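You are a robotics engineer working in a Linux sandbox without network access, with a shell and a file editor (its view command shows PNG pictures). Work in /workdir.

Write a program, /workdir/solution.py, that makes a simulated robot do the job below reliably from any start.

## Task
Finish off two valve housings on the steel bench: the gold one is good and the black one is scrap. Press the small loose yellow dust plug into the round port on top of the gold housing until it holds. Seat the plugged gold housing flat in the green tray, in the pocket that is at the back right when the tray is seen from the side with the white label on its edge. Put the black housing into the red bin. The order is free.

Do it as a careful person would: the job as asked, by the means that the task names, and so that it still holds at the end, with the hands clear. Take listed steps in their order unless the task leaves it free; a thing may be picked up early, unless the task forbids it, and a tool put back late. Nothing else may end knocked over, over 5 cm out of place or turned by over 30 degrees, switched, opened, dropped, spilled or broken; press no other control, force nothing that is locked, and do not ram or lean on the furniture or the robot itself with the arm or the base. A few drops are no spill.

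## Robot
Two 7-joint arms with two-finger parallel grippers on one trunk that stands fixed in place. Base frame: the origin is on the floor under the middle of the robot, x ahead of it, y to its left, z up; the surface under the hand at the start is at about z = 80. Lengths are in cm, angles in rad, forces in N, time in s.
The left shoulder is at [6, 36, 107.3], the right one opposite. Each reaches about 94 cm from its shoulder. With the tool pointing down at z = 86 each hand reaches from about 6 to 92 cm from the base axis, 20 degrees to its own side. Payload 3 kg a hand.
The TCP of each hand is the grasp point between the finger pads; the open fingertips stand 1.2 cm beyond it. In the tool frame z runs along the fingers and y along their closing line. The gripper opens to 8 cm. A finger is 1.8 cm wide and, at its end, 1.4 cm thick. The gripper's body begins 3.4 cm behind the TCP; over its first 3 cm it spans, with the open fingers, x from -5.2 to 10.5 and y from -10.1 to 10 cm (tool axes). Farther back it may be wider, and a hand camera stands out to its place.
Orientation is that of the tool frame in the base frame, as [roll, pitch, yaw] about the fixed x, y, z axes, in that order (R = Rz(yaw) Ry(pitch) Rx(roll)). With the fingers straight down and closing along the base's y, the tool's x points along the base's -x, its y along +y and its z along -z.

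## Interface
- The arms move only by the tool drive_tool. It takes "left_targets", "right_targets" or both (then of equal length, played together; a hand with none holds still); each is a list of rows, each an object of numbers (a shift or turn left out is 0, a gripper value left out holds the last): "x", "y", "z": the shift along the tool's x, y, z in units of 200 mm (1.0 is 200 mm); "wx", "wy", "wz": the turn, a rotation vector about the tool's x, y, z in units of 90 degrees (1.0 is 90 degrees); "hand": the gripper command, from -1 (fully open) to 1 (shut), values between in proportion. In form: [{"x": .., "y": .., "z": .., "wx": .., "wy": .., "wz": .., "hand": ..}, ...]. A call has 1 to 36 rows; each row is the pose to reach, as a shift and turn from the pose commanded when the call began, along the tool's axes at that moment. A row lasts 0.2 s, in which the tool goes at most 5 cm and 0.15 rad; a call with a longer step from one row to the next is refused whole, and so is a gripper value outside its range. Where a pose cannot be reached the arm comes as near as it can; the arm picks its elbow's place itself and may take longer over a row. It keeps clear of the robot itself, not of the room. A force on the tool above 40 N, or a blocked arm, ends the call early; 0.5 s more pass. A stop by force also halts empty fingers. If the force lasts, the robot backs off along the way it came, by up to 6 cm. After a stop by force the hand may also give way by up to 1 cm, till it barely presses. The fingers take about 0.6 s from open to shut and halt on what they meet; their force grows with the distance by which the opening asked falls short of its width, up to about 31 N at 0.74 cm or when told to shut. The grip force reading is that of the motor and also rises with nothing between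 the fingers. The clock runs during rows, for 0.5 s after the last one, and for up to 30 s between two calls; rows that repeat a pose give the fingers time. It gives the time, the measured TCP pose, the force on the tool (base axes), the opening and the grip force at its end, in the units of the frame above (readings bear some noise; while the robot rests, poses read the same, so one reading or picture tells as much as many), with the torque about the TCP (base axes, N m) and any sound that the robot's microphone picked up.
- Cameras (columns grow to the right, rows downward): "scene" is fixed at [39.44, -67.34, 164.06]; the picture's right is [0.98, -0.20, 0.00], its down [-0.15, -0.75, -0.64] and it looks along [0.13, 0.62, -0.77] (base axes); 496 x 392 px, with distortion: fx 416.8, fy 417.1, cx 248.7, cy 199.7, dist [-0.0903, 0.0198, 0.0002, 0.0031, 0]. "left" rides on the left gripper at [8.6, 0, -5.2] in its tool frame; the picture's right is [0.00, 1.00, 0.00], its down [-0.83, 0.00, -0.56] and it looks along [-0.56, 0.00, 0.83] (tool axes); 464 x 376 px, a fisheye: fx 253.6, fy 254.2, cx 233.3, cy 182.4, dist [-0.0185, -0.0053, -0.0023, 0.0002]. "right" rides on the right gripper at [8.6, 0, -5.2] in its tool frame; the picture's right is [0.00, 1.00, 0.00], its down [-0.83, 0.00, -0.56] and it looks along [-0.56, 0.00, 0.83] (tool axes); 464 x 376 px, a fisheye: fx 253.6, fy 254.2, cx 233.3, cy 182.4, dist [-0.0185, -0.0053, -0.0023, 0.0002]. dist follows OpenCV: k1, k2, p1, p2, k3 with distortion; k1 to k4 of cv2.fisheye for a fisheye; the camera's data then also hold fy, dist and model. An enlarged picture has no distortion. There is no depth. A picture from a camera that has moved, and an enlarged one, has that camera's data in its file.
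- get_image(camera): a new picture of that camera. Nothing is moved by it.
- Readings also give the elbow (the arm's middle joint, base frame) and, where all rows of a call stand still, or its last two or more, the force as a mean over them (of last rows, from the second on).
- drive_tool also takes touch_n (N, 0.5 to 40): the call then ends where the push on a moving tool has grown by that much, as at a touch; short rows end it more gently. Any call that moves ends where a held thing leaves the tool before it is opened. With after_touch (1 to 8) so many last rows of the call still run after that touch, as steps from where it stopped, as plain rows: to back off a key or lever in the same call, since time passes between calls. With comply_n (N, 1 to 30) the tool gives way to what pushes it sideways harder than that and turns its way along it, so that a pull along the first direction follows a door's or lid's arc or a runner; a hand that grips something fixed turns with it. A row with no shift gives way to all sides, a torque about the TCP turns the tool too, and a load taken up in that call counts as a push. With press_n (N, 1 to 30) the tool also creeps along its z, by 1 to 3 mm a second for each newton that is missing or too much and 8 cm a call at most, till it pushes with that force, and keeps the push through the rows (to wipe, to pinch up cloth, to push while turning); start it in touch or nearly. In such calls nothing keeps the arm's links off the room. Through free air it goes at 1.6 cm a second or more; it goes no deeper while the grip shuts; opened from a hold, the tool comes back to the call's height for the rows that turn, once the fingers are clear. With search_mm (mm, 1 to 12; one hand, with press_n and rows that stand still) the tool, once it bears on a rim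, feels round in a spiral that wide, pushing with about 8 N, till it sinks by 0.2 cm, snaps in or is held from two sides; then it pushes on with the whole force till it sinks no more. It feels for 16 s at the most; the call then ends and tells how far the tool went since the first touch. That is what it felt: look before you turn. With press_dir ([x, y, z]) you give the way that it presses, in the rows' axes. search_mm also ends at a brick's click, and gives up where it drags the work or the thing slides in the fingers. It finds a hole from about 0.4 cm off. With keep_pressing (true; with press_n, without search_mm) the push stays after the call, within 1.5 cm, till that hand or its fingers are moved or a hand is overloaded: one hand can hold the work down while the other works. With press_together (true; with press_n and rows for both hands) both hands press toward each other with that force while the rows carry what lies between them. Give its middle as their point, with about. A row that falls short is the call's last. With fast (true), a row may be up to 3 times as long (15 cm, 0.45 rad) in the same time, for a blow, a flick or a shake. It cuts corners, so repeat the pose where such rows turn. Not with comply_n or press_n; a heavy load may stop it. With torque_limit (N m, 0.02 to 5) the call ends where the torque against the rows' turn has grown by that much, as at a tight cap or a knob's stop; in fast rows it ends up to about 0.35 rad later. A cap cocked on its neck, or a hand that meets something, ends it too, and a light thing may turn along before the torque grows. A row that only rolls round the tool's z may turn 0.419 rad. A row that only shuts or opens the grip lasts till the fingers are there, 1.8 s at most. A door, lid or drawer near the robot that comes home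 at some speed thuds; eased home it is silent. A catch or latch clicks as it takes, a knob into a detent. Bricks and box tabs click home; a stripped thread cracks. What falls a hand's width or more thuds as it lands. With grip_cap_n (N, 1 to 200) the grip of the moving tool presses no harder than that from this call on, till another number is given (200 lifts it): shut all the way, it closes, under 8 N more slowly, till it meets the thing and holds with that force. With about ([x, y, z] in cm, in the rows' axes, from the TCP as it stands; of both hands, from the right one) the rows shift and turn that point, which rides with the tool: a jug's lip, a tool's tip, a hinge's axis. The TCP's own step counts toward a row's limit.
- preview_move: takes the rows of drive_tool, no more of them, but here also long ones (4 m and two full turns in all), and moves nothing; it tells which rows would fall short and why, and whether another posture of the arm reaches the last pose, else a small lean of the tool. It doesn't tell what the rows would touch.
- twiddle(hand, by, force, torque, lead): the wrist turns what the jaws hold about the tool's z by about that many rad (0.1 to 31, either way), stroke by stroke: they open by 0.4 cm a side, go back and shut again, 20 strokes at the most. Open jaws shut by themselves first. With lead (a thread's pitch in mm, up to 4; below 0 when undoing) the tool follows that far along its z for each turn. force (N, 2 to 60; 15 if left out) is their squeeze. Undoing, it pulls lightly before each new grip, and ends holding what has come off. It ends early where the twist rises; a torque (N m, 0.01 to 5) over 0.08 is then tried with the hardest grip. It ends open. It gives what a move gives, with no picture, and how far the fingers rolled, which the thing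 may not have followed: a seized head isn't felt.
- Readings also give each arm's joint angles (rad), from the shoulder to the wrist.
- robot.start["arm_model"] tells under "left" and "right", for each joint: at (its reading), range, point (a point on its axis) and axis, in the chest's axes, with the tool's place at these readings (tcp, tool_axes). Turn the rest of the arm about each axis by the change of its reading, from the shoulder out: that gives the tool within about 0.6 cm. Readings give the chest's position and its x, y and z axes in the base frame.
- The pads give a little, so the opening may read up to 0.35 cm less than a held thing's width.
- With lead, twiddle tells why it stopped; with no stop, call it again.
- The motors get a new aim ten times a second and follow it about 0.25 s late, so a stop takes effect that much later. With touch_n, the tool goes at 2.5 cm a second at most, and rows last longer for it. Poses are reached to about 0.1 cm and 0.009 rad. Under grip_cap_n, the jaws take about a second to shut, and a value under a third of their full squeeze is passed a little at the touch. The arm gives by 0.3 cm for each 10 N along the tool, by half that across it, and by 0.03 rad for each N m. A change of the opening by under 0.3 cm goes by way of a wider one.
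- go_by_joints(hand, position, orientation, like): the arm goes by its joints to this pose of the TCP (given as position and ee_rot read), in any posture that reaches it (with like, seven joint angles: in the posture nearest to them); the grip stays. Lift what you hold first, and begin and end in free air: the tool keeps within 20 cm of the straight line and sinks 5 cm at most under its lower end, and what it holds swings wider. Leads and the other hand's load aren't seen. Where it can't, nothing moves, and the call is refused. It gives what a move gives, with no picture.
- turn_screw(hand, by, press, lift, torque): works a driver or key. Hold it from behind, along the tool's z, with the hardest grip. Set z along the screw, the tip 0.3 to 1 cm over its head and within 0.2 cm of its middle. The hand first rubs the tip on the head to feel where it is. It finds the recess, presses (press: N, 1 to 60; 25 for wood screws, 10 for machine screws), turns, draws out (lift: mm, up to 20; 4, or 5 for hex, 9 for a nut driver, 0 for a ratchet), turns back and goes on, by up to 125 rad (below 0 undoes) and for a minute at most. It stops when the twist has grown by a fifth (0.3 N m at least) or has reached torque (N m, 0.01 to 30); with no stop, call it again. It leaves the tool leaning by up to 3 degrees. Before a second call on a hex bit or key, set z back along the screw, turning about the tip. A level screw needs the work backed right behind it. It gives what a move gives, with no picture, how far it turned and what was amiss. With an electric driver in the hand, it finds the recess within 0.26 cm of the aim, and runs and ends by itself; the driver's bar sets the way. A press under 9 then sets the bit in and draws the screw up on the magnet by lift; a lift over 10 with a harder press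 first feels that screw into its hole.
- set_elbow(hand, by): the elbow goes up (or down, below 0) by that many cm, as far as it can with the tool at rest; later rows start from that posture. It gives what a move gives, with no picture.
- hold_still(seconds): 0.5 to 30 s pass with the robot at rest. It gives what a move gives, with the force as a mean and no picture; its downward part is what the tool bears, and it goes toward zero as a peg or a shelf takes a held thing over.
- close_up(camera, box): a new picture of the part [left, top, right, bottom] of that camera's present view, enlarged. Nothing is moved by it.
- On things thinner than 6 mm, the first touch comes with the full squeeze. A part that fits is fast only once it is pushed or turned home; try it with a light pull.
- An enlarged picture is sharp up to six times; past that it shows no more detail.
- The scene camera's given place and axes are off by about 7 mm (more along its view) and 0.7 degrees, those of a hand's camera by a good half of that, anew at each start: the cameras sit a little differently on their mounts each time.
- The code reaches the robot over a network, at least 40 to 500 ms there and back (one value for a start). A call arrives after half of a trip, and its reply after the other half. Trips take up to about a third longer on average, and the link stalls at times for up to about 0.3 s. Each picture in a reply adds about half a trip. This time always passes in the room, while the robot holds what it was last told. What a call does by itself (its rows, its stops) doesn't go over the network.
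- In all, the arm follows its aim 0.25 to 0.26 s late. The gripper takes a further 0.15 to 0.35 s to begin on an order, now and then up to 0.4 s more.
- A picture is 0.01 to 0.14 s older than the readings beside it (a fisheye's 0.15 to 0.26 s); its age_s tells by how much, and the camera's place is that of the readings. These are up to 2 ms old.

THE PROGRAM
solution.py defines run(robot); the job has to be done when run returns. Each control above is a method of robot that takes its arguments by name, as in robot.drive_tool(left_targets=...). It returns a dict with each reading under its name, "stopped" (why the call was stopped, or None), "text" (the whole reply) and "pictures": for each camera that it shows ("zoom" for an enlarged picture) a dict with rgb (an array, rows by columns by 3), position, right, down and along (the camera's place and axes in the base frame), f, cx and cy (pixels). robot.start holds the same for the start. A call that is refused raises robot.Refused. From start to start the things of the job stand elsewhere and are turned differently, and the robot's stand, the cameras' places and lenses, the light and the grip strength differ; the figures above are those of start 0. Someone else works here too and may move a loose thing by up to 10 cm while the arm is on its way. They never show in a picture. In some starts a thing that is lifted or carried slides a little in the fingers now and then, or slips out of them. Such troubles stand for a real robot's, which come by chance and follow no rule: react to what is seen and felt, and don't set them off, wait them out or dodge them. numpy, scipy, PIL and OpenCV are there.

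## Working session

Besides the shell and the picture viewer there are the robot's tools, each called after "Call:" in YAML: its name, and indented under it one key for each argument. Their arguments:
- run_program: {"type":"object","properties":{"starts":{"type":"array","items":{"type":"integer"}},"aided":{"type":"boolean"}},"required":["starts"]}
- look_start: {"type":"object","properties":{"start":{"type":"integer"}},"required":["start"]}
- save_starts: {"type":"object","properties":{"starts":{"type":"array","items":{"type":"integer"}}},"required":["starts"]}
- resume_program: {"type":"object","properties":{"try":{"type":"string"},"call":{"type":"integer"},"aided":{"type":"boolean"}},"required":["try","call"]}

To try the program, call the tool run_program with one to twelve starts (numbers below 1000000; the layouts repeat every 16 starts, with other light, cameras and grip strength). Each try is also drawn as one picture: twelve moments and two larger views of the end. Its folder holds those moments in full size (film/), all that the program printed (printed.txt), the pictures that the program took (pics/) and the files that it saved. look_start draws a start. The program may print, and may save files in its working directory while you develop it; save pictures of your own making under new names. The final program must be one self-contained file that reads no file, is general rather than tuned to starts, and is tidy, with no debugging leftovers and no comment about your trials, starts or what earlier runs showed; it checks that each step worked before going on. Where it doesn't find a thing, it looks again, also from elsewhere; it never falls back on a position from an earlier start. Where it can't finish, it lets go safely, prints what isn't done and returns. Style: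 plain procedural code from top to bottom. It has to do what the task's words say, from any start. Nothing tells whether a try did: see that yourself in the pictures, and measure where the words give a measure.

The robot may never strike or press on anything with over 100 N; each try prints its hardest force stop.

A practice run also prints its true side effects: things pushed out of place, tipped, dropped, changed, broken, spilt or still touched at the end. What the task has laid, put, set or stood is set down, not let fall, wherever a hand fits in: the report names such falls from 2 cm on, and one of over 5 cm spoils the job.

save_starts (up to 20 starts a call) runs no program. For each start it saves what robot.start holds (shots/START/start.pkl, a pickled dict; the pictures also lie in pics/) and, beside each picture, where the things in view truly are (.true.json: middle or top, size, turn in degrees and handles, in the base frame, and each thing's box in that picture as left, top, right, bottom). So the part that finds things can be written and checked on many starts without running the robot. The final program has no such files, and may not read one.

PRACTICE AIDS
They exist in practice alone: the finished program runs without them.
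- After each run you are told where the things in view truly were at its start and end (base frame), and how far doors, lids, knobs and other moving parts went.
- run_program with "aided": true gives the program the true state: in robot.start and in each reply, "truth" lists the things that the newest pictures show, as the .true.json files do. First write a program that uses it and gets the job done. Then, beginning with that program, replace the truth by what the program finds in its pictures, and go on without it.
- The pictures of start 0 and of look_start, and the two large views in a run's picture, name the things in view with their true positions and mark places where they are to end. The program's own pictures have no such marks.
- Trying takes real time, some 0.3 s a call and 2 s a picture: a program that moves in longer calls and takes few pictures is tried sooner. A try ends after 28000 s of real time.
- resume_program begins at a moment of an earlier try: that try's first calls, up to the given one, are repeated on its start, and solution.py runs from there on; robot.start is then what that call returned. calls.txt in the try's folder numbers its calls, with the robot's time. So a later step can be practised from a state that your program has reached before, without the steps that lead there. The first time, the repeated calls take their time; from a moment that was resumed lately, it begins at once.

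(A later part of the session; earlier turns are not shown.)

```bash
               body[:, 2].min() - state["bench"], wrist[2] - ARM_RADIUS - state["bench"])
    cells = ((points - CLUTTER_CORNER) / CLUTTER_CELL).T
    return room, map_coordinates(state["clutter"], cells, order=1, mode="nearest").min()


def awkwardness(hand, pose, opening, skip=(), load=None, least=0.4, wanted=2.0):
    """Cost of working at this pose; infinite where it is out of reach or has under the least room."""
    cost = strain(hand, pose)
    if cost == np.inf:
        return cost
    room, free = clearance(hand, pose, opening, skip, load)
    return np.inf if room < least else cost + 2 * max(0, wanted - room) + max(0, 2.5 - free)


def cheapest(options, failure):
    """The value of the cheapest of these (cost, value) pairs."""
    cost, value = min(options, key=lambda option: option[0], default=(np.inf, None))
    if cost == np.inf:
        raise RuntimeError(failure)
    return value


# ---------------------------------------------------------------- moving

def call(control, **arguments):
    reply = getattr(state["robot"], control)(**arguments)
    state["readings"].update(reply)
    return reply


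def tool(hand):
    readings = state["readings"]
    return frame(readings[hand + "_position"], Rotation.from_euler("xyz", readings[hand + "_ee_rot"]).as_matrix())


def width(hand):
    return state["readings"][hand + "_gripper_width"]


def middle_yaw(hand, position):
    """The yaw at which the wrist is halfway between its stops."""
    return np.degrees(np.arctan2(position[1] - 36 * SIDE[hand], position[0] - 6)) - 45 * SIDE[hand]


def coordinates(hand, pose):
    """Position, yaw, tilt and roll; the yaw is counted so that the wrist never has to pass its stop."""
    yaw, tilt, roll = Rotation.from_matrix((turn("y", 180) @ pose)[:3, :3]).as_euler("ZYX", degrees=True)
    middle = middle_yaw(hand, pose[:3, 3])
    return np.r_[pose[:3, 3], middle + (-yaw - middle + 180) % 360 - 180, tilt, roll]


def turning(hand, start, goal):
    return norm((coordinates(hand, goal) - coordinates(hand, start))[3:])


def between(hand, start, goal, step, angle):
    a, b = coordinates(hand, start), coordinates(hand, goal)
    count = int(max(norm((b - a)[:3]) / step, norm((b - a)[3:]) / angle)) + 1
    return [hand_pose(c[:3], *c[3:]) for c in np.linspace(a, b, count + 1)[1:]]


def check_hold(hand):
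    held = state["held"][hand]
    if held and width(hand) < held["width"] - 0.45:
        state["held"][hand] = None
        raise RuntimeError(f"the {held['name']} slipped out of the fingers")


def drive(hand, poses, **options):
    """Plays the poses as rows and comes to rest; gives the reason if the arm was stopped on the way."""
    poses = list(poses) + [poses[-1]] * 2
    while poses:
        count = len(poses) if len(poses) <= 24 else 20
        into, rows = inv(tool(hand)), []
        for pose in poses[:count]:
            step = into @ pose
            values = np.r_[step[:3, 3] / 20, Rotation.from_matrix(step[:3, :3]).as_rotvec() / (np.pi / 2)]
            rows.append(dict(zip(("x", "y", "z", "wx", "wy", "wz"), values.tolist())))
        stopped = call("drive_tool", **{hand + "_targets": rows}, **options)["stopped"]
        check_hold(hand)
        if stopped:
            return stopped
        poses = poses[count:]
    return None


def move(hand, *goals):
    """Goes straight from goal to goal, more slowly with a load, and checks that it got there."""
    step, angle = (2.0, 6.0) if state["held"][hand] else (4.0, 7.0)
    stops = [tool(hand), *goals]
    stopped = drive(hand, [pose for a, b in zip(stops, goals) for pose in between(hand, a, b, step, angle)])
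    if stopped or norm(tool(hand)[:3, 3] - goals[-1][:3, 3]) > 1.5 or turning(hand, tool(hand), goals[-1]) > 5:
        raise RuntimeError(f"the {hand} hand did not get to its goal ({stopped})")


def settle(hand, goal, tolerance=0.1):
    """Corrects the small error that a move leaves."""
    for _ in range(5):
        if norm(tool(hand)[:3, 3] - goal[:3, 3]) < tolerance and turning(hand, tool(hand), goal) < 0.6:
            return
        move(hand, goal)


def feel(hand, goal, step=0.4, force=4):
    """Goes slowly to the goal and stops at a touch; tells whether there was one."""
    return drive(hand, between(hand, tool(hand), goal, step, 3.0), touch_n=force) is not None


def travel(hand, goal):
    """Goes to the goal by the lowest way that keeps the hand and its load clear of everything."""
    start, held = tool(hand), state["held"][hand]
    load = np.vstack([apply(held["pose"], box_skin(part)) for part in shape(held["name"])]) if held else None
    ends = np.array([clearance(hand, pose, width(hand), load=load) for pose in (start, goal)])
    needed = np.minimum(ends.min(axis=0) - 0.25, 1.5)
    level = max(start[2, 3], goal[2, 3])
    ways = [[goal]] + [[lifted(start, level + rise - start[2, 3]), lifted(goal, level + rise - goal[2, 3]), goal]
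                       for rise in (0, 1, 2, 3, 5, 7, 9, 11, 13, 16, 20)]
    fallback = None
    for way in ways:
        poses = [pose for a, b in zip([start] + way, way) for pose in between(hand, a, b, 1.5, 8)]
        rooms = np.min([clearance(hand, pose, width(hand), load=load) for pose in poses], axis=0)
        if (rooms >= needed).all():
            return move(hand, *way)
        if rooms[0] >= needed[0]:
            fallback = way
    if fallback is None:
        raise RuntimeError(f"the {hand} hand has no free way")
    return move(hand, *fallback)


def set_opening(hand, opening):
    call("drive_tool", **{hand + "_targets": [{"hand": 1 - opening / 4}] * 2})


def park(hand):
    if norm(tool(hand)[:3, 3] - PARKED[hand][:3, 3]) > 3:
        travel(hand, PARKED[hand])


# ---------------------------------------------------------------- pictures

def make_view(hand, picture):
    """A picture with its colour cast removed and its camera's and tool's poses."""
    left, _, right = np.linalg.svd(np.column_stack([picture["right"], picture["down"], picture["along"]]))
    given = frame(picture["position"], left @ right)
    return dict(picture, hand=hand, given=given, tool=tool(hand), opening=width(hand), tints={},
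                rgb=picture["rgb"].astype(np.float32) / state["white"][hand])


def camera(view, mount=None):
    return view["given"] @ twist(state["mount"][view["hand"]] if mount is None else mount)


def project(view, points, mount=None):
    pose = camera(view, mount)
    local = (np.asarray(points, float) - pose[:3, 3]) @ pose[:3, :3]
    if view.get("model") == "fisheye":
        radius = np.hypot(local[..., 0], local[..., 1]) + 1e-9
        angle = np.minimum(np.arctan2(radius, local[..., 2]), 1.5)
        scale = angle * np.polyval(np.r_[view["dist"][::-1], 1], angle ** 2) / radius
    else:
        scale = 1 / np.maximum(local[..., 2], 0.5)
    return local[..., :2] * scale[..., None] * (view["f"], view.get("fy", view["f"])) + (view["cx"], view["cy"])


def sample(image, pixels, outside=0.0):
    return map_coordinates(image, [pixels[..., 1], pixels[..., 0]], order=1, cval=outside)


def tint(view, colour):
    """Per pixel: about 1 for that colour and 0 for bare steel; 'black' is a darkness on a log scale."""
    if colour not in view["tints"]:
        red, green, blue = np.moveaxis(view["rgb"], -1, 0)
        level = view["rgb"].max(axis=-1) + 20
        value = {"yellow": (np.minimum(red, green) - blue) / level / 0.45,
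                 "green": (green - np.maximum(red, blue)) / level / 0.3,
                 "red": (red - np.maximum(green, blue)) / level / 0.5,
                 "any": np.ptp(view["rgb"], axis=-1) / level / 0.5,
                 "black": np.log(275 / level) / 0.9}[colour]
        view["tints"][colour] = cv2.GaussianBlur(value, (0, 0), 0.8)
    return view["tints"][colour]


def wide_view(hand):
    return make_view(hand, state["robot"].get_image(camera=hand)["pictures"][hand])


def close_view(hand, points, margin=0.8):
    """An enlarged picture of these points and a margin (cm) round them."""
    lens = state["lens"][hand]
    lens = dict(lens, given=tool(hand) @ inv(lens["tool"]) @ lens["given"])
    rows, columns = lens["rgb"].shape[:2]
    pixels = project(lens, points)
    margin *= lens["f"] / norm(np.mean(points, axis=0) - lens["given"][:3, 3])
    half = int(np.clip(np.ptp(pixels, axis=0).max() / 2 + margin, 39, rows / 2 - 1))
    u, v = np.clip((pixels.min(axis=0) + pixels.max(axis=0)) / 2, half, (columns - 1 - half, rows - 1 - half))
    box = [int(u) - half, int(v) - half, int(u) + half, int(v) + half]
    return make_view(hand, state["robot"].close_up(camera=hand, box=box)["pictures"]["zoom"])


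def corners(name, pose):
    return apply(pose, np.vstack(shape(name)))


def hidden(view, points, name=None):
    """Which points can't be made out: off the picture, behind something, or against the hand or a like colour."""
    rows, columns = view["rgb"].shape[:2]
    pixels, eye = project(view, points), camera(view)[:3, 3]
    masks = as_boxes(view["tool"], [PALM] + fingers(view["opening"]))
    held = state["held"][view["hand"]]
    if held and held["name"] != name:
        masks += as_boxes(view["tool"] @ held["pose"], shape(held["name"]))
    for other, pose in state["known"].items():
        if name and other != name and THINGS[other]["colour"] == THINGS[name]["colour"]:
            masks += as_boxes(pose, shape(other))
    masks = [(into, low - 0.08, high + 0.08) for into, low, high in masks]
    return ((pixels < 5).any(axis=1) | (pixels > (columns - 6, rows - 6)).any(axis=1)
            | crossed(masks, eye, points, np.inf) | crossed(obstacles([name]), eye, points, 0.985))


# ---------------------------------------------------------------- fitting a shape's outline to pictures

def outline(view, parts, pose):
    """Points along the outline of these convex parts (in their frame) and its outward normals in the picture."""
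    filled = np.zeros(view["rgb"].shape[:2], np.uint8)
    points, normals = [], []
    for part in parts:
        pixels = np.clip(project(view, apply(pose, part)), -3000, 3000)
        order = cv2.convexHull(pixels.astype(np.float32), returnPoints=False)[:, 0]
        cv2.fillConvexPoly(filled, np.round(pixels[order] * 16).astype(np.int32), 1, shift=4)
        order = np.r_[order, order[0]]
        sides = np.diff(pixels[order], axis=0)
        lengths = norm(sides, axis=1) + 1e-9
        marks = np.r_[0, np.cumsum(lengths)]
        places = np.linspace(0, marks[-1], int(np.clip(marks[-1] / 5, 24, 250)) + 2)[1:-1]
        side = np.searchsorted(marks, places) - 1
        share = ((places - marks[side]) / lengths[side])[:, None]
        points.append(part[order[side]] * (1 - share) + part[order[side + 1]] * share)
        normals.append(sides[side, ::-1] * (1, -1) / lengths[side, None])
    points, normals = np.vstack(points), np.vstack(normals)
    outer = sample(filled, np.round(project(view, apply(pose, points)) + 2 * normals)) == 0
    return points[outer], normals[outer]


def find_edges(view, name, parts, pose, reach):
    """Looks across the outline, this far (cm) to either side, for the place where the thing's colour ends."""
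    points, normals = outline(view, parts, pose)
    seen = ~hidden(view, apply(pose, points), name)
    points, normals = points[seen], normals[seen]
    scale = view["f"] / norm(pose[:3, 3] - camera(view)[:3, 3])
    span = int(np.clip(reach * scale, 3, 70))
    steps = np.arange(-span - 3, span + 4)
    pixels = project(view, apply(pose, points))
    lines = np.clip(pixels[:, None] + steps[:, None] * normals[:, None], 0, np.array(view["rgb"].shape[1::-1]) - 1)
    profile = sample(tint(view, THINGS[name]["colour"]), lines)
    drop = profile[:, :-4] - profile[:, 4:]
    best = 1 + np.argmax(drop[:, 1:-1] * (1 - 0.3 * np.abs(steps[3:-3]) / span), axis=1)
    before, peak, after = (drop[np.arange(len(best)), best + k] for k in (-1, 0, 1))
    offsets = steps[best + 2] + np.clip(0.5 * (before - after) / np.minimum(before - 2 * peak + after, -1e-6), -1, 1)
    return dict(view=view, points=points, normals=normals, pixels=pixels + offsets[:, None] * normals,
                offsets=offsets, clear=peak > 0.2, span=span, scale=scale, share=seen.mean())


def fit(name, pose, views, freedom, reach, axes=np.eye(3), parts=None, mount_too=False, least_seen=0.3):
    """Moves a pose, and the camera's mount if asked, until the outline lies on the edges in the views.

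    Gives the pose and, for the worst view, the share of the visible outline that has an edge on it.
    """
    parts, hand, slack = parts or shape(name), views[0]["hand"], THINGS[name]["slack"]
    pivot = frame(pose[:3, 3], axes)
    local = inv(pivot) @ pose
    count = 12 if mount_too else 6
    stiffness = 1 / np.r_[freedom, MOUNT_SPREAD][:count] ** 2
    values = np.r_[np.zeros(6), state["mount"][hand]]

    def misses(trial):
        moved = pivot @ twist(trial) @ local
        return np.concatenate([((project(e["view"], apply(moved, e["points"]), trial[6:]) - e["pixels"])
                                * e["normals"]).sum(axis=1) for e in edges])

    for distance in np.geomspace(max(reach, 2 * slack), 1.5 * slack, 7):
        edges = [find_edges(view, name, parts, pose, distance) for view in views]
        weights = np.concatenate([e["clear"] * 60 / max(len(e["clear"]), 60) for e in edges])
        widths = np.concatenate([np.full(len(e["clear"]), max(1.0, e["span"] / 4)) for e in edges])
        base = misses(values)
        slopes = np.column_stack([(misses(values + 1e-4 * np.eye(12)[k]) - base) / 1e-4 for k in range(count)])
        change = np.zeros(count)
        for softness in (4, 2, 1, 1):
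            trust = weights / (1 + ((base + slopes @ change) / (softness * widths)) ** 2)
            change = -np.linalg.solve(slopes.T @ (slopes * trust[:, None]) + np.diag(stiffness),
                                      slopes.T @ (trust * base) + stiffness * values[:count])
        values[:count] += change
        pose = pivot @ twist(values) @ local
        state["mount"][hand] = values[6:].copy()
    edges = [find_edges(view, name, parts, pose, 2.5 * slack) for view in views]
    return pose, min(np.mean(e["clear"] & (np.abs(e["offsets"]) < max(1.2, slack * e["scale"])))
                     if e["share"] > least_seen else 0.0 for e in edges)


def fit_resting(name, pose, views, reach):
    """Fits a thing as it rested, or, where that explains the pictures badly, at any height and lean."""
    spins = name != "plug" or abs(pose[2, 2]) < 0.9
    resting = fit(name, pose, views, np.r_[RESTING[:5], RESTING[5] if spins else 1e-3], reach)
    if resting[1] > 0.85 or name in ("tray", "bin"):
        return resting
    loose = fit(name, resting[0], views, np.r_[LOOSE[:5], LOOSE[5] if spins else 1e-3], reach / 2)
    return loose if loose[1] > max(resting[1] + 0.15, 0.75) else resting


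# ---------------------------------------------------------------- finding things

def blobs(view, name, height):
    """Middles of the patches that have the thing's colour and size, on a plane at this height."""
    cell, colour = 0.15, THINGS[name]["colour"]
    xs, ys = np.arange(25, 100, cell), np.arange(-70, 50, cell)
    points = grid(xs, ys, [height])
    image = sample(tint(view, colour), project(view, points), 3.0 * (colour == "black")).reshape(len(xs), len(ys))

    def disc(diameter):
        return cv2.getStructuringElement(cv2.MORPH_ELLIPSE, (int(diameter / cell) | 1,) * 2)

    if colour == "black":
        image = cv2.morphologyEx(image, cv2.MORPH_CLOSE, disc(1.4))
        image = cv2.morphologyEx(image, cv2.MORPH_TOPHAT, disc(6.0))
    mask = (image > 0.5).astype(np.uint8)
    if name == "plug" and "gold housing" in state["known"]:
        gold = as_boxes(state["known"]["gold housing"], [HOUSING[0] * 1.06])
        mask[mask > 0] = ~crossed(gold, camera(view)[:3, 3], points[mask.ravel() > 0], np.inf)
    elif name != "plug":
        mask = cv2.morphologyEx(mask, cv2.MORPH_CLOSE, disc(0.8))
    mask = cv2.morphologyEx(mask, cv2.MORPH_OPEN, disc(0.6 if name == "plug" else 1.5))
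    _, _, stats, middles = cv2.connectedComponentsWithStats(mask)
    low, high = THINGS[name]["area"]
    found = [np.array([xs[0] + cell * row, ys[0] + cell * column, height])
             for (column, row), area in zip(middles[1:], stats[1:, cv2.CC_STAT_AREA] * cell ** 2) if low < area < high]
    return [point for point in found if not hidden(view, point[None], name)[0]]


def best_guess(name, middle, view):
    """Tries each way the thing can rest on the sight line through this point; gives the best pose and its score."""
    eye, guesses = camera(view)[:3, 3], []
    rests = THINGS[name]["rests"]
    if name == "gold housing" and state["plugged"]:
        rests = [(rest, range(0, 360, 30)) for rest in (FLAT, ON_SIDE, turn("x", -90), ON_END, turn("y", -90))]
    for rest, yaws in rests:
        height = state["bench"] - corners(name, rest)[:, 2].min()
        place = eye + (middle - eye) * (height - eye[2]) / (middle[2] - eye[2])
        guesses += [fit(name, frame(place) @ turn("z", yaw) @ rest, [view], RESTING, THINGS[name]["reach"])
                    for yaw in yaws]
    guesses.sort(key=lambda guess: -guess[1])
    return max([fit_resting(name, pose, [view], THINGS[name]["reach"] / 2) for pose, _ in guesses[:3]] + guesses[:1],
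               key=lambda guess: guess[1])


def facing(view, pose, point, normal):
    """Cosine between a face's normal and the way from it to the camera."""
    return unit(camera(view)[:3, 3] - apply(pose, point)) @ pose[:3, :3] @ normal


def marking_contrast(view, pose):
    """How much whiter the top face is where the code is printed than on the port's side."""
    if facing(view, pose, (0, 0, 1.05), (0, 0, 1)) < 0.25:
        return 0.0
    printed, plain = (sample(tint(view, "yellow"), project(view, apply(pose, MARKING * signs)))
                      for signs in ((1, 1, 1), (-1, -1, 1)))
    return plain.mean() - printed.mean()


def label_evidence(view, pose):
    """1 if the tray's -y edge shows the label, -1 if it shows none, 0 if it can't be seen."""
    middle, beside = (apply(pose, grid(xs, [-7.2], np.linspace(-0.35, 0.35, 4)))
                      for xs in (np.linspace(-2.3, 2.3, 20), [-8, -6.5, -5, 5, 6.5, 8]))
    if facing(view, pose, (0, -7.2, 0), (0, -1, 0)) < 0.2 or hidden(view, middle, "tray").mean() > 0.3:
        return 0
    green_middle, green_beside = (np.median(sample(tint(view, "green"), project(view, points)))
                                  for points in (middle, beside))
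    return 0 if green_beside < 0.35 else 1 if green_middle < 0.5 * green_beside else -1


def filled_pockets(view, pose):
    """The pockets whose inside does not look like the tray's plain top."""
    def colours(points):
        pixels = project(view, apply(pose, points))
        return np.column_stack([sample(view["rgb"][..., k], pixels) for k in range(3)])

    plain = np.median(colours(grid(np.linspace(-8, 8, 17), [-0.5, 0.5], [0.8])), axis=0)
    inside = grid(np.linspace(-2.5, 2.5, 11), np.linspace(-1, 1, 7), [1.5])
    return [pocket for pocket in POCKETS
            if np.mean(norm(colours(inside + (*pocket, 0)) - plain, axis=1) > 0.4 * norm(plain)) > 0.55]


def oriented(name, pose, view):
    """Settles what an outline leaves open: where the port is and where the label is. None if the view can't."""
    if name == "tray":
        poses = [pose, pose @ turn("z", 180)]
        first, second = (label_evidence(view, option) for option in poses)
        if first == second:
            return None
        pose = poses[int(second > first)]
        state["filled"] = [pocket for pocket in filled_pockets(view, pose) if pocket != POCKETS[0]]
    elif name == "gold housing":
        poses = [pose] + [pose @ turn(axis, 180) for axis in "xyz"]
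        contrasts = [marking_contrast(view, option) for option in poses]
        if max(contrasts) > 0.12:
            return poses[int(np.argmax(contrasts))]
        return pose if state["plugged"] else None
    return pose


def spot(hand, name):
    """Looks for a thing from where the hand is; notes its pose and gives the picture of it, or None."""
    height = state["bench"] - np.vstack(shape(name))[:, 2].min()
    extent = grid(*[(-1, 1)] * 3) * np.abs(np.vstack(shape(name))).max(axis=0)[[0, 0, 2]]
    best = (0.7, None, None)
    middles = blobs(wide_view(hand), name, height)
    for middle in sorted(middles, key=lambda point: norm(point[:2] - (52, 0)))[:8]:
        view = close_view(hand, middle + extent * ((1.6, 1.6, 1) if name == "bin" else 1), 1.5)
        pose, score = best_guess(name, middle, view)
        pose = oriented(name, pose, view) if score > best[0] else None
        if pose is not None:
            best = (score, pose, view)
        if best[0] > 0.88:
            break
    if best[1] is not None:
        state["known"][name] = best[1]
    return best[2]


def find(name):
    """Finds a thing afresh, from one lookout after another; gives the picture in which it was found."""
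    hand = THINGS[name]["hand"]
    state["known"].pop(name, None)
    for index, lookout in enumerate(LOOKOUTS[hand] * 2):
        if index:
            park(OTHER[hand])
        if norm(tool(hand)[:3, 3] - lookout[:3, 3]) > 1.5:
            travel(hand, lookout)
        view = spot(hand, name)
        if view is not None:
            return view
    raise RuntimeError(f"the {name} is nowhere to be seen")


def confirm(hand, name, reach=0.7):
    """Measures a known thing again from where the hand is; tells how far it is off, or None if it is gone."""
    before = state["known"][name]
    pose, score = fit_resting(name, before, [close_view(hand, corners(name, before))], reach)
    if score < 0.65:
        return None
    state["known"][name] = pose
    return norm(corners(name, pose) - corners(name, before), axis=1).max()


def view_pose(hand, name, yaws, tilts, distance, aim=(0, 0)):
    """A free pose with a clear sight of a thing; the first of the yaws and tilts are liked best."""
    lens = state["lens"][hand]
    mount = inv(lens["tool"]) @ lens["given"]
    target = apply(mount, unit(np.r_[aim, 1.0]) * distance)
    pose, options = state["known"][name], []
    for (i, yaw), (j, tilt), back in itertools.product(enumerate(yaws), enumerate(tilts), (0, 5, 10)):
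        goal = hand_pose(pose[:3, 3], yaw, tilt) @ frame(-target - back * unit(target - mount[:3, 3]))
        unseen = crossed(obstacles([name]), (goal @ mount)[:3, 3], corners(name, lifted(pose, 0.5)), 0.97).mean()
        cost = awkwardness(hand, goal, width(hand), least=2.0, wanted=3.0)
        options.append((cost + 0.4 * i + 0.6 * j + 0.15 * back + 10 * unseen, goal))
    return cheapest(options, f"there is no free place from which to see the {name}")


def calibrate(name):
    """Measures how a hand's camera sits on its mount, and the bench's height, from views round a housing."""
    hand = THINGS[name]["hand"]
    views = [find(name)]
    pose, before = state["known"][name], state["mount"][hand]
    park(OTHER[hand])
    freedom = np.r_[5, 5, 0.5, RESTING[3:]]
    for offset, tilt, distance, aim in ((95, 10, 24, (0, -0.3)), (35, -10, 22, (-0.3, -0.1)),
                                        (-35, 10, 19, (0.3, 0)), (-95, 28, 22, (0, 0))):
        yaw = middle_yaw(hand, pose[:3, 3]) + SIDE[hand] * offset
        travel(hand, view_pose(hand, name, (yaw, yaw + 20, yaw - 20), (tilt, 20, 32), distance, aim))
        view = close_view(hand, corners(name, pose), 1.6)
        alone, score = fit(name, pose, [view], np.r_[5, 5, 1.0, RESTING[3:]], 1.4)
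        if score > 0.65:
            views.append(view)
            pose, score = fit(name, pose, views, freedom, 1.4, mount_too=True)
            state["known"][name] = pose
    if len(views) < 4 or score < 0.65:
        state["mount"][hand] = before
        raise RuntimeError(f"the views of the {name} do not agree")
    state["bench"] = corners(name, pose)[:, 2].min()
    state["calibrated"].add(hand)


def map_clutter(views):
    """Distance to whatever else stands on the bench: the space that looks coloured from every side."""
    points = CLUTTER_CORNER + CLUTTER_CELL * grid(*[np.arange(count) for count in CLUTTER_CELLS])
    coloured, plain = np.zeros(len(points)), np.zeros(len(points))
    for view in views:
        seen = ~hidden(view, points)
        rays = points - camera(view)[:3, 3]
        other = sample(tint(view, "any"), project(view, points)) > 0.55
        other &= ~crossed(obstacles(), camera(view)[:3, 3], points, np.inf) & (rays[:, 2] < -5)
        coloured += seen & other
        plain += seen & ~other
    solid = ((coloured >= 2) & (plain == 0)).reshape(CLUTTER_CELLS)
    solid = np.maximum.accumulate(solid[..., ::-1], axis=2)[..., ::-1]
    if solid.any():
        state["clutter"] = (distance_transform_edt(~solid) - 0.5) * CLUTTER_CELL


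def survey(robot):
    """Takes the first look round: colour cast, the things of the job, and what else stands in the way."""
    views = []
    for hand in SIDE:
        picture = robot.start["pictures"][hand]
        steel = picture["rgb"][20:150, 80:380].reshape(-1, 3).astype(np.float32)
        steel = steel[(steel.max(axis=1) < 240) & (steel.min(axis=1) > 0.6 * steel.max(axis=1) + 10)]
        state["white"][hand] = np.median(steel / steel.mean(axis=1, keepdims=True), axis=0)
        state["lens"][hand] = make_view(hand, picture)
        views.append(state["lens"][hand])
    for hand in ("right", "left"):
        move(hand, LOOKOUTS[hand][0])
    for hand in SIDE:
        views.append(wide_view(hand))
    for name in ("bin", "tray", "gold housing", "black housing", "plug"):
        spot(THINGS[name]["hand"], name)
    map_clutter(views)


# ---------------------------------------------------------------- gripping and letting go

def pinch(place, yaw, tilt):
    """The tool pose whose fingertips' middle is at this place."""
    return hand_pose(place, yaw, tilt) @ shift(0, 0, -FINGERTIP)


def measure_load(hand):
    """Measures where the held thing now sits between the pads."""
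    held = state["held"][hand]
    view = close_view(hand, corners(held["name"], tool(hand) @ held["pose"]), 0.5)
    pose, score = fit(held["name"], view["tool"] @ held["pose"], [view], BETWEEN_PADS, 0.6,
                      axes=view["tool"][:3, :3], least_seen=0.1)
    if score < 0.55:
        raise RuntimeError(f"the {held['name']} can't be made out in the fingers")
    held["pose"] = inv(view["tool"]) @ pose
    return held["pose"]


def pick_up(hand, name, choose_grip):
    """Grips a thing as choose_grip() says: (tool pose in the thing's frame, opening, width of the thing)."""
    for _ in range(4):
        grip, opening, size = choose_grip()
        set_opening(hand, opening)
        travel(hand, lifted(state["known"][name] @ grip, 5))
        off = confirm(hand, name)
        if off is not None and off < 1.0:
            goal = state["known"][name] @ grip
            move(hand, lifted(goal, 3))
            touched = feel(hand, lifted(goal, 0.3))
            off = None if touched else confirm(hand, name, 0.4)
            if off is not None and off < 0.4:
                break
            move(hand, lifted(tool(hand), 5))
        if off is None:
            set_opening(hand, 8)
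            find(name)
    else:
        raise RuntimeError(f"the {name} does not stay where it was seen")
    settle(hand, state["known"][name] @ grip)
    set_opening(hand, size + 0.7)
    set_opening(hand, 0)
    if abs(width(hand) - size) > 0.45:
        raise RuntimeError(f"the fingers closed to {width(hand):.1f} cm, not on the {name}")
    origin = state["known"].pop(name)
    pose = inv(tool(hand)) @ origin
    pose[1, 3] = inv(grip)[1, 3]
    state["held"][hand] = dict(name=name, pose=pose, width=width(hand), origin=origin)


def release(hand, rise=5):
    """Opens the fingers, notes where the thing was left, and lifts the hand off it."""
    held, state["held"][hand] = state["held"][hand], None
    set_opening(hand, min(8, width(hand) + 1.8))
    if held:
        state["known"][held["name"]] = tool(hand) @ held["pose"]
    move(hand, lifted(tool(hand), rise))


def let_go(hand):
    """After a failure: sets a held thing back where it came from and takes the hand up and away."""
    held = state["held"][hand]
    if held:
        goal = held["origin"] @ inv(held["pose"])
        move(hand, lifted(tool(hand), 1))
        travel(hand, lifted(goal, 2))
        feel(hand, lifted(goal, -0.5), 0.15)
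    if held or tool(hand)[2, 3] < state["bench"] + 20:
        release(hand)
    set_opening(hand, 8)


# ---------------------------------------------------------------- the plug

def plug_grip():
    """From above for a standing plug; for a lying one, slanted so that the stem can be turned down."""
    pose, options = state["known"]["plug"], []
    if pose[2, 2] > 0.9:
        for yaw in range(-180, 180, 15):
            grip = pinch((0, 0, -0.1), yaw, 0)
            cost = awkwardness("left", pose @ grip, 4, ["plug"]) + turning("left", tool("left"), pose @ grip) / 180
            options.append((cost, (grip, 4.0, 1.18)))
    return cheapest(options, "there is no free grip on the plug")


def plug_over_port(spin, height):
    """The tool pose that holds the plug, turned by spin about its axis, this high above its seat."""
    seat = state["known"]["gold housing"] @ PLUG_SEAT @ shift(0, 0, height) @ turn("z", spin)
    return seat @ inv(state["held"]["left"]["pose"])


def plug_holds():
    """A light pull on the plug: if it holds, the housing rises with it."""
    pose = state["known"]["gold housing"]
    start = tool("left")
    move("left", lifted(start, 0.5))
    rise = tool("left")[2, 3] - start[2, 3]
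    view = close_view("left", corners("gold housing", pose))
    pose = start @ state["held"]["left"]["pose"]
    feel("left", lifted(start, -0.1), 0.1, 3)
    return True


def press_plug():
    """Presses the loose plug into the port of the gold housing."""
    find("plug")
    if state["known"]["gold housing"][2, 2] < 0.97:
        raise RuntimeError("the gold housing does not lie flat with its port up")
    pick_up("left", "plug", plug_grip)
    move("left", lifted(tool("left"), 2.8))
    for force in (16, 22, 28, 28):
        measure_load("left")
        spin = cheapest([(awkwardness("left", plug_over_port(spin, 0), 3, ["gold housing"])
                          + turning("left", tool("left"), plug_over_port(spin, 0)) / 180, spin)
                         for spin in range(0, 360, 15)], "there is no room to press the plug in")
        travel("left", plug_over_port(spin, PLUG_STEM + 2.0))
        off = confirm("left", "gold housing")
        if off is None:
            if spot("left", "gold housing") is None:
                raise RuntimeError("the gold housing is not where it was")
            continue
        measure_load("left")
        move("left", plug_over_port(spin, PLUG_STEM + 0.5))
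        settle("left", plug_over_port(spin, PLUG_STEM + 0.25), 0.05)
        way = -tool("left")[:3, :3].T @ state["known"]["gold housing"][:3, 2]
        reply = call("drive_tool", left_targets=[{}] * 5, press_n=force, search_mm=3, press_dir=way.tolist())
        check_hold("left")
        if "snap" in reply["text"]:
            break
        move("left", lifted(tool("left"), 2.5))
    else:
        raise RuntimeError("the plug does not snap into the port")
    release("left")
    del state["known"]["plug"]
    state["plugged"] = True
    if confirm("left", "gold housing") is None:
        raise RuntimeError("the plugged housing can't be made out")


# ---------------------------------------------------------------- the gold housing

def pocket_pose(grip, height=0.0):
    """The better of the two tool poses that seat the housing in its pocket, with its cost."""
    options = []
    for yaw in (0, 180):
        goal = state["known"]["tray"] @ SEAT @ turn("z", yaw) @ grip
        cost = awkwardness("left", goal, 7.6, ["gold housing"], least=0.05, wanted=0.2)
        options.append((cost + strain("left", lifted(goal, 5)), goal))
    return min(options, key=lambda option: option[0])


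def gold_grip():
    """By the two ends, above the depth of a pocket, and slanted as far as the reach to the pocket needs."""
    pose, options = state["known"]["gold housing"], []
    for yaw, tilt in itertools.product((90, -90), (0, 8, 15, 22, 28, 34, -10, -20)):
        grip = pinch((0, 0, 0.9 * abs(np.sin(np.radians(tilt))) - 0.03), yaw, tilt)
        cost, goal = pocket_pose(grip)
        cost += awkwardness("left", pose @ grip, 8, ["gold housing"]) + strain("left", lifted(pose @ grip, 5))
        cost += abs(tilt) / (15 if tilt > 0 else 6) + turning("left", pose @ grip, goal) / 180
        options.append((cost, (grip, 8.0, HOUSING_SIZE[0])))
    return cheapest(options, "there is no grip on the gold housing that reaches its pocket")


def is_seated(pose):
    local = inv(state["known"]["tray"] @ SEAT) @ pose
    return (np.abs(local[:3, 3]) < (0.5, 0.5, 0.25)).all() and local[2, 2] > 0.997 and abs(local[0, 0]) > 0.98


def seat_housing():
    """Seats the plugged gold housing in the back right pocket of the tray."""
    find("tray")
    find("gold housing")
    if not is_seated(state["known"]["gold housing"]):
        pick_up("left", "gold housing", gold_grip)
        move("left", lifted(tool("left"), 2.8))
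        for _ in range(4):
            goal = cheapest([pocket_pose(inv(measure_load("left")))], "the pocket is out of reach with this grip")
            travel("left", lifted(goal, 2.0))
            if confirm("left", "tray") is None:
                raise RuntimeError("the tray is not where it was")
            goal = cheapest([pocket_pose(inv(measure_load("left")))], "the pocket is out of reach with this grip")
            if norm(goal[:2, 3] - tool("left")[:2, 3]) > 1.5:
                continue
            settle("left", lifted(goal, 1.2))
            feel("left", lifted(goal, -0.4), 0.15)
            if tool("left")[2, 3] < goal[2, 3] + 0.35:
                break
            move("left", lifted(goal, 2.0))
        else:
            raise RuntimeError("the gold housing does not go into its pocket")
        release("left")
    if confirm("left", "gold housing") is None or not is_seated(state["known"]["gold housing"]):
        raise RuntimeError("the gold housing does not sit flat in its pocket")


# ---------------------------------------------------------------- the black housing

def black_grip():
    """Across the housing near one end and slanted, so that its other end hangs low under an upright hand."""
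    pose, options = state["known"]["black housing"], []
    up = int(np.argmax(np.abs(pose[2, :3])))
    along, across = [axis for axis in range(3) if axis != up]
    x, z = np.eye(3)[along], np.eye(3)[up] * np.sign(pose[2, up])
    upright = frame(rotation=np.column_stack([x, np.cross(z, x), z]))
    length, size, height = HOUSING_SIZE[[along, across, up]]
    for yaw, (tilt, cost) in itertools.product((0, 180), ((-28, 0), (-20, 1.5), (-10, 3), (0, 4), (15, 6))):
        place = (-(length / 2 - 1.1) * (tilt < 0), 0, height / 2 - 1.35)
        grip = upright @ turn("z", yaw) @ pinch(place, 0, tilt)
        cost += awkwardness("right", pose @ grip, size + 2.6, ["black housing"], wanted=1.5)
        options.append((cost + strain("right", lifted(pose @ grip, 5)), (grip, size + 2.6, size)))
    return cheapest(options, "there is no free grip on the black housing")


def bin_pose():
    """The lowest tool pose in the bin. The hand is wider than the bin, so a wall goes between it and its camera."""
    options = []
    for yaw, side in ((0, -1), (180, 1)):
        goal = state["known"]["bin"] @ hand_pose((side * 2.8, -2.4, BIN_RIM - 8.3), yaw)
        cost = awkwardness("right", goal, 4.6, least=-0.3, wanted=0) + strain("right", lifted(goal, 15))
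        options.append((cost + turning("right", tool("right"), goal) / 180, goal))
    return cheapest(options, "the bin is out of reach")


def is_in_bin(pose):
    return (np.abs(apply(inv(state["known"]["bin"]), pose[:3, 3])) < (6.5, 10.8, 6.0)).all()


def scrap_housing():
    """Sets the black housing down in the bin."""
    find("bin")
    find("black housing")
    if not is_in_bin(state["known"]["black housing"]):
        bin_pose()
        pick_up("right", "black housing", black_grip)
        move("right", lifted(tool("right"), 3))
        for _ in range(3):
            travel("right", lifted(bin_pose(), 14.5))
            off = confirm("right", "bin", 1.5)
            if off is None and spot("right", "bin") is None:
                raise RuntimeError("the bin is not where it was")
            if off is not None and off < 1.5:
                break
        else:
            raise RuntimeError("the bin does not stay where it was seen")
        goal = bin_pose()
        settle("right", lifted(goal, 14))
        if feel("right", lifted(goal, 1.2), 0.5) or not feel("right", goal, 0.15):
            print("no floor")
        release("right", 14)
        find("black housing")
    if not is_in_bin(state["known"]["black housing"]):
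        raise RuntimeError("the black housing is not in the bin")


# ---------------------------------------------------------------- the job

def run(robot):
    state.update(robot=robot, readings=dict(robot.start), known={}, filled=[], plugged=False, bench=80.0,
                 held={hand: None for hand in SIDE}, mount={hand: np.zeros(6) for hand in SIDE},
                 white={}, lens={}, calibrated=set(), clutter=np.full(CLUTTER_CELLS, 99.0))
    steps = {"press the plug into the gold housing": ("left", press_plug),
             "seat the gold housing in the tray": ("left", seat_housing),
             "put the black housing into the bin": ("right", scrap_housing)}
    survey(robot)
    for _ in range(2):
        for text, (hand, step) in list(steps.items()):
            if step is seat_housing and not state["plugged"]:
                continue
            try:
                park(OTHER[hand])
                if hand not in state["calibrated"]:
                    calibrate("gold housing" if hand == "left" else "black housing")
                step()
                del steps[text]
            except (RuntimeError, robot.Refused) as trouble:
                print(f"Could not yet {text}: {trouble}")
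                let_go(hand)
    for hand in SIDE:
        park(hand)
    print("Not done: " + "; ".join(steps) if steps else "The job is done.")
E
cat > dev/hooks.py <<'E'


# ======== development hooks (not in the final program) ========
import pickle as _pickle, time as _time, os as _os
_LOG=[]; _N=[0]; _SHOTS=[]
def _p(*a):
    _LOG.append('%6.1f '%state['readings'].get('time_s',0)+' '.join(str(x) for x in a))
def _fmt(T):
    return '%s %s'%(np.round(T[:3,3],2).tolist(),np.round(Rotation.from_matrix(T[:3,:3]).as_euler('ZYX',degrees=True),1).tolist())
def _draw(view,name,pose,text,parts=None):
    im=np.clip(view['rgb'],0,255).astype(np.uint8).copy()
    pts,_=outline(view,parts or shape(name),pose); W=apply(pose,pts); hid=hidden(view,W,name)
    for u,h in zip(project(view,W),hid):
        if abs(u).max()<2000: cv2.circle(im,(int(u[0]*16),int(u[1]*16)),14,(255,0,255) if h else (0,255,255),-1,cv2.LINE_AA,4)
    cv2.putText(im,'%d %s'%(len(_SHOTS),text),(3,18),0,0.6,(255,255,255),3); cv2.putText(im,'%d %s'%(len(_SHOTS),text),(3,18),0,0.6,(0,0,0),1)
    _SHOTS.append(cv2.resize(im,(310,310),interpolation=cv2.INTER_AREA))
def _truth(name,pose):
    t=state.get('truth') or []
    key={'gold housing':'valve housing','black housing':'valve housing','plug':'dust plug','tray':'part tray','bin':'reject bin'}[name]
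    c=[x for x in t if x['name']==key and 'centre' in x]
    if not c: return ''
    x=min(c,key=lambda x:norm(np.array(x['centre'])-pose[:3,3]))
    return 'TRUE %s yaw %s tilt %s'%(x['centre'],x.get('yaw'),x.get('tilt'))
_depth=[0]
_fit0,_fitr0,_best0,_call0=fit,fit_resting,best_guess,call
def _wrapfit(f,tag,getviews):
    def g(name,*a,**k):
        _depth[0]+=1
        try: r=f(name,*a,**k)
        finally: _depth[0]-=1
        if _depth[0]==0:
            v=getviews(a)[-1]
            _p('#%d'%len(_SHOTS),tag,name,_fmt(r[0]),'score %.2f'%r[1],_truth(name,r[0]),('mount %s'%np.round(state['mount'][v['hand']]*[1,1,1,57.3,57.3,57.3],2).tolist()) if k.get('mount_too') else '',('inhand '+_fmt(inv(v['tool'])@r[0])) if 'axes' in k else '')
            _draw(v,name,r[0],'%s %.2f'%(name,r[1]),k.get('parts'))
        return r
    return g
fit=_wrapfit(_fit0,'fit',lambda a:a[1]); fit_resting=_wrapfit(_fitr0,'rest',lambda a:a[1]); best_guess=_wrapfit(_best0,'guess',lambda a:[a[1]])
def call(control,**k):
    r=_call0(control,**k)
    h='left' if 'left_targets' in k else 'right' if 'right_targets' in k else k.get('hand','left')
    rows=k.get(h+'_targets',[])
    ex=[l for l in r['text'].split('\n') if not l.startswith(('left_','right_','chest','time_s','left joints','right joints'))]
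    _p(' ',h[0],len(rows),{a:b for a,b in k.items() if 'targets' not in a and a!='press_dir'} or '',np.round(coordinates(h,tool(h)),2).tolist(),'w',width(h),'F',r.get(h+'_force'),'j7',r[h+'_joint angles'][6],'el',round(r[h+'_elbow'][2]),*[e[:110] for e in ex])
    return r
_print0=print
def print(*a):
    _p('PRINT',*a); _print0('%.0fs'%state['readings']['time_s'],*a)
class _Spy:
    def __init__(s,r): s.r=r; s.start=r.start; s.Refused=r.Refused
    def __getattr__(s,n):
        def f(**k):
            r=getattr(s.r,n)(**k)
            if r.get('truth'): state['truth']=r['truth']
            return r
        return f
_run0=run
def run(robot):
    try: _run0(_Spy(robot))
    finally:
        open('log.txt','w').write('\n'.join(_LOG)+'\n')
        ims=list(_SHOTS)
        for k in range(0,len(ims),24):
            part=ims[k:k+24]
            while len(part)%6: part.append(np.zeros_like(ims[0]))
            cv2.imwrite('sheet%d.jpg'%(k//24),np.vstack([np.hstack(part[i:i+6]) for i in range(0,len(part),6)])[...,::-1])
E
cat > dev/build.sh <<'E'
#!/bin/bash
cd /workdir
if [ "$1" = final ]; then cp dev/main.py solution.py; else cat dev/main.py dev/hooks.py $1 > solution.py; fi
python3 -m py_compile solution.py && wc -l solution.py
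E
chmod +x dev/build.sh; dev/build.sh
python3 - <<'E'
import sys,pickle; sys.path.insert(0,'/workdir/dev')
from main import *
for s in (0,):
    d=pickle.load(open(f'/workdir/shots/{s}/start.pkl','rb')); state['readings']=d
    for h in SIDE:
        T=tool(h); sh,el,wr=arm_joints(h,T); x,y,_=apply(inv(T),wr)
        print(h,el,d[h+'_elbow'],np.degrees(np.arctan2(y,x)),np.degrees(d[h+'_joint angles'][6]),strain(h,T),coordinates(h,T))
    for yaw in (-220,-200,-180,90,110): print(yaw,strain('left',hand_pose((60,20,100),yaw)),strain('right',hand_pose((60,-20,100),-yaw)))
E
```

```text
1113 solution.py
left [ 13.4816618   33.80773402 139.0570261 ] [13.3, 33.56, 139.04] 16.297830379897896 16.272001381715377 0.0 [ 5.96400000e+01  2.02700000e+01  1.18320000e+02 -3.39565494e-02
 -1.27222187e-14  3.39565494e-02]
right [ 18.00628457 -32.8183116  137.54923122] [18.11, -33.1, 137.42] -14.804198119782376 15.29797312999298 0.0 [ 6.42000000e+01 -2.05900000e+01  1.21490000e+02  3.39565494e-02
 -1.27222187e-14  3.39565494e-02]
-220 inf inf
-200 0.9247819309122519 0.9247819309122519
-180 0.0 0.0
90 1.5752180690877509 1.5752180690877509
110 inf inf
```

```bash
cd /workdir && cat dev/build.sh && cat dev/hooks.py
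```

```text
#!/bin/bash
cd /workdir
if [ "$1" = final ]; then cp dev/main.py solution.py; else cat dev/main.py dev/hooks.py $1 > solution.py; fi
python3 -m py_compile solution.py && wc -l solution.py


# ======== development hooks (not in the final program) ========
import pickle as _pickle, time as _time, os as _os
_LOG=[]; _N=[0]; _SHOTS=[]
def _p(*a):
    _LOG.append('%6.1f '%state['readings'].get('time_s',0)+' '.join(str(x) for x in a))
def _fmt(T):
    return '%s %s'%(np.round(T[:3,3],2).tolist(),np.round(Rotation.from_matrix(T[:3,:3]).as_euler('ZYX',degrees=True),1).tolist())
def _draw(view,name,pose,text,parts=None):
    im=np.clip(view['rgb'],0,255).astype(np.uint8).copy()
    pts,_=outline(view,parts or shape(name),pose); W=apply(pose,pts); hid=hidden(view,W,name)
    for u,h in zip(project(view,W),hid):
        if abs(u).max()<2000: cv2.circle(im,(int(u[0]*16),int(u[1]*16)),14,(255,0,255) if h else (0,255,255),-1,cv2.LINE_AA,4)
    cv2.putText(im,'%d %s'%(len(_SHOTS),text),(3,18),0,0.6,(255,255,255),3); cv2.putText(im,'%d %s'%(len(_SHOTS),text),(3,18),0,0.6,(0,0,0),1)
    _SHOTS.append(cv2.resize(im,(310,310),interpolation=cv2.INTER_AREA))
def _truth(name,pose):
    t=state.get('truth') or []
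    key={'gold housing':'valve housing','black housing':'valve housing','plug':'dust plug','tray':'part tray','bin':'reject bin'}[name]
    c=[x for x in t if x['name']==key and 'centre' in x]
    if not c: return ''
    x=min(c,key=lambda x:norm(np.array(x['centre'])-pose[:3,3]))
    return 'TRUE %s yaw %s tilt %s'%(x['centre'],x.get('yaw'),x.get('tilt'))
_depth=[0]
_fit0,_fitr0,_best0,_call0=fit,fit_resting,best_guess,call
def _wrapfit(f,tag,getviews):
    def g(name,*a,**k):
        _depth[0]+=1
        try: r=f(name,*a,**k)
        finally: _depth[0]-=1
        if _depth[0]==0:
            v=getviews(a)[-1]
            _p('#%d'%len(_SHOTS),tag,name,_fmt(r[0]),'score %.2f'%r[1],_truth(name,r[0]),('mount %s'%np.round(state['mount'][v['hand']]*[1,1,1,57.3,57.3,57.3],2).tolist()) if k.get('mount_too') else '',('inhand '+_fmt(inv(v['tool'])@r[0])) if 'axes' in k else '')
            _draw(v,name,r[0],'%s %.2f'%(name,r[1]),k.get('parts'))
        return r
    return g
fit=_wrapfit(_fit0,'fit',lambda a:a[1]); fit_resting=_wrapfit(_fitr0,'rest',lambda a:a[1]); best_guess=_wrapfit(_best0,'guess',lambda a:[a[1]])
def call(control,**k):
    r=_call0(control,**k)
    h='left' if 'left_targets' in k else 'right' if 'right_targets' in k else k.get('hand','left')
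    rows=k.get(h+'_targets',[])
    ex=[l for l in r['text'].split('\n') if not l.startswith(('left_','right_','chest','time_s','left joints','right joints'))]
    _p(' ',h[0],len(rows),{a:b for a,b in k.items() if 'targets' not in a and a!='press_dir'} or '',np.round(coordinates(h,tool(h)),2).tolist(),'w',width(h),'F',r.get(h+'_force'),'j7',r[h+'_joint angles'][6],'el',round(r[h+'_elbow'][2]),*[e[:110] for e in ex])
    return r
_print0=print
def print(*a):
    _p('PRINT',*a); _print0('%.0fs'%state['readings']['time_s'],*a)
class _Spy:
    def __init__(s,r): s.r=r; s.start=r.start; s.Refused=r.Refused
    def __getattr__(s,n):
        def f(**k):
            r=getattr(s.r,n)(**k)
            if r.get('truth'): state['truth']=r['truth']
            return r
        return f
_run0=run
def run(robot):
    try: _run0(_Spy(robot))
    finally:
        open('log.txt','w').write('\n'.join(_LOG)+'\n')
        ims=list(_SHOTS)
        for k in range(0,len(ims),24):
            part=ims[k:k+24]
            while len(part)%6: part.append(np.zeros_like(ims[0]))
            cv2.imwrite('sheet%d.jpg'%(k//24),np.vstack([np.hstack(part[i:i+6]) for i in range(0,len(part),6)])[...,::-1])
```

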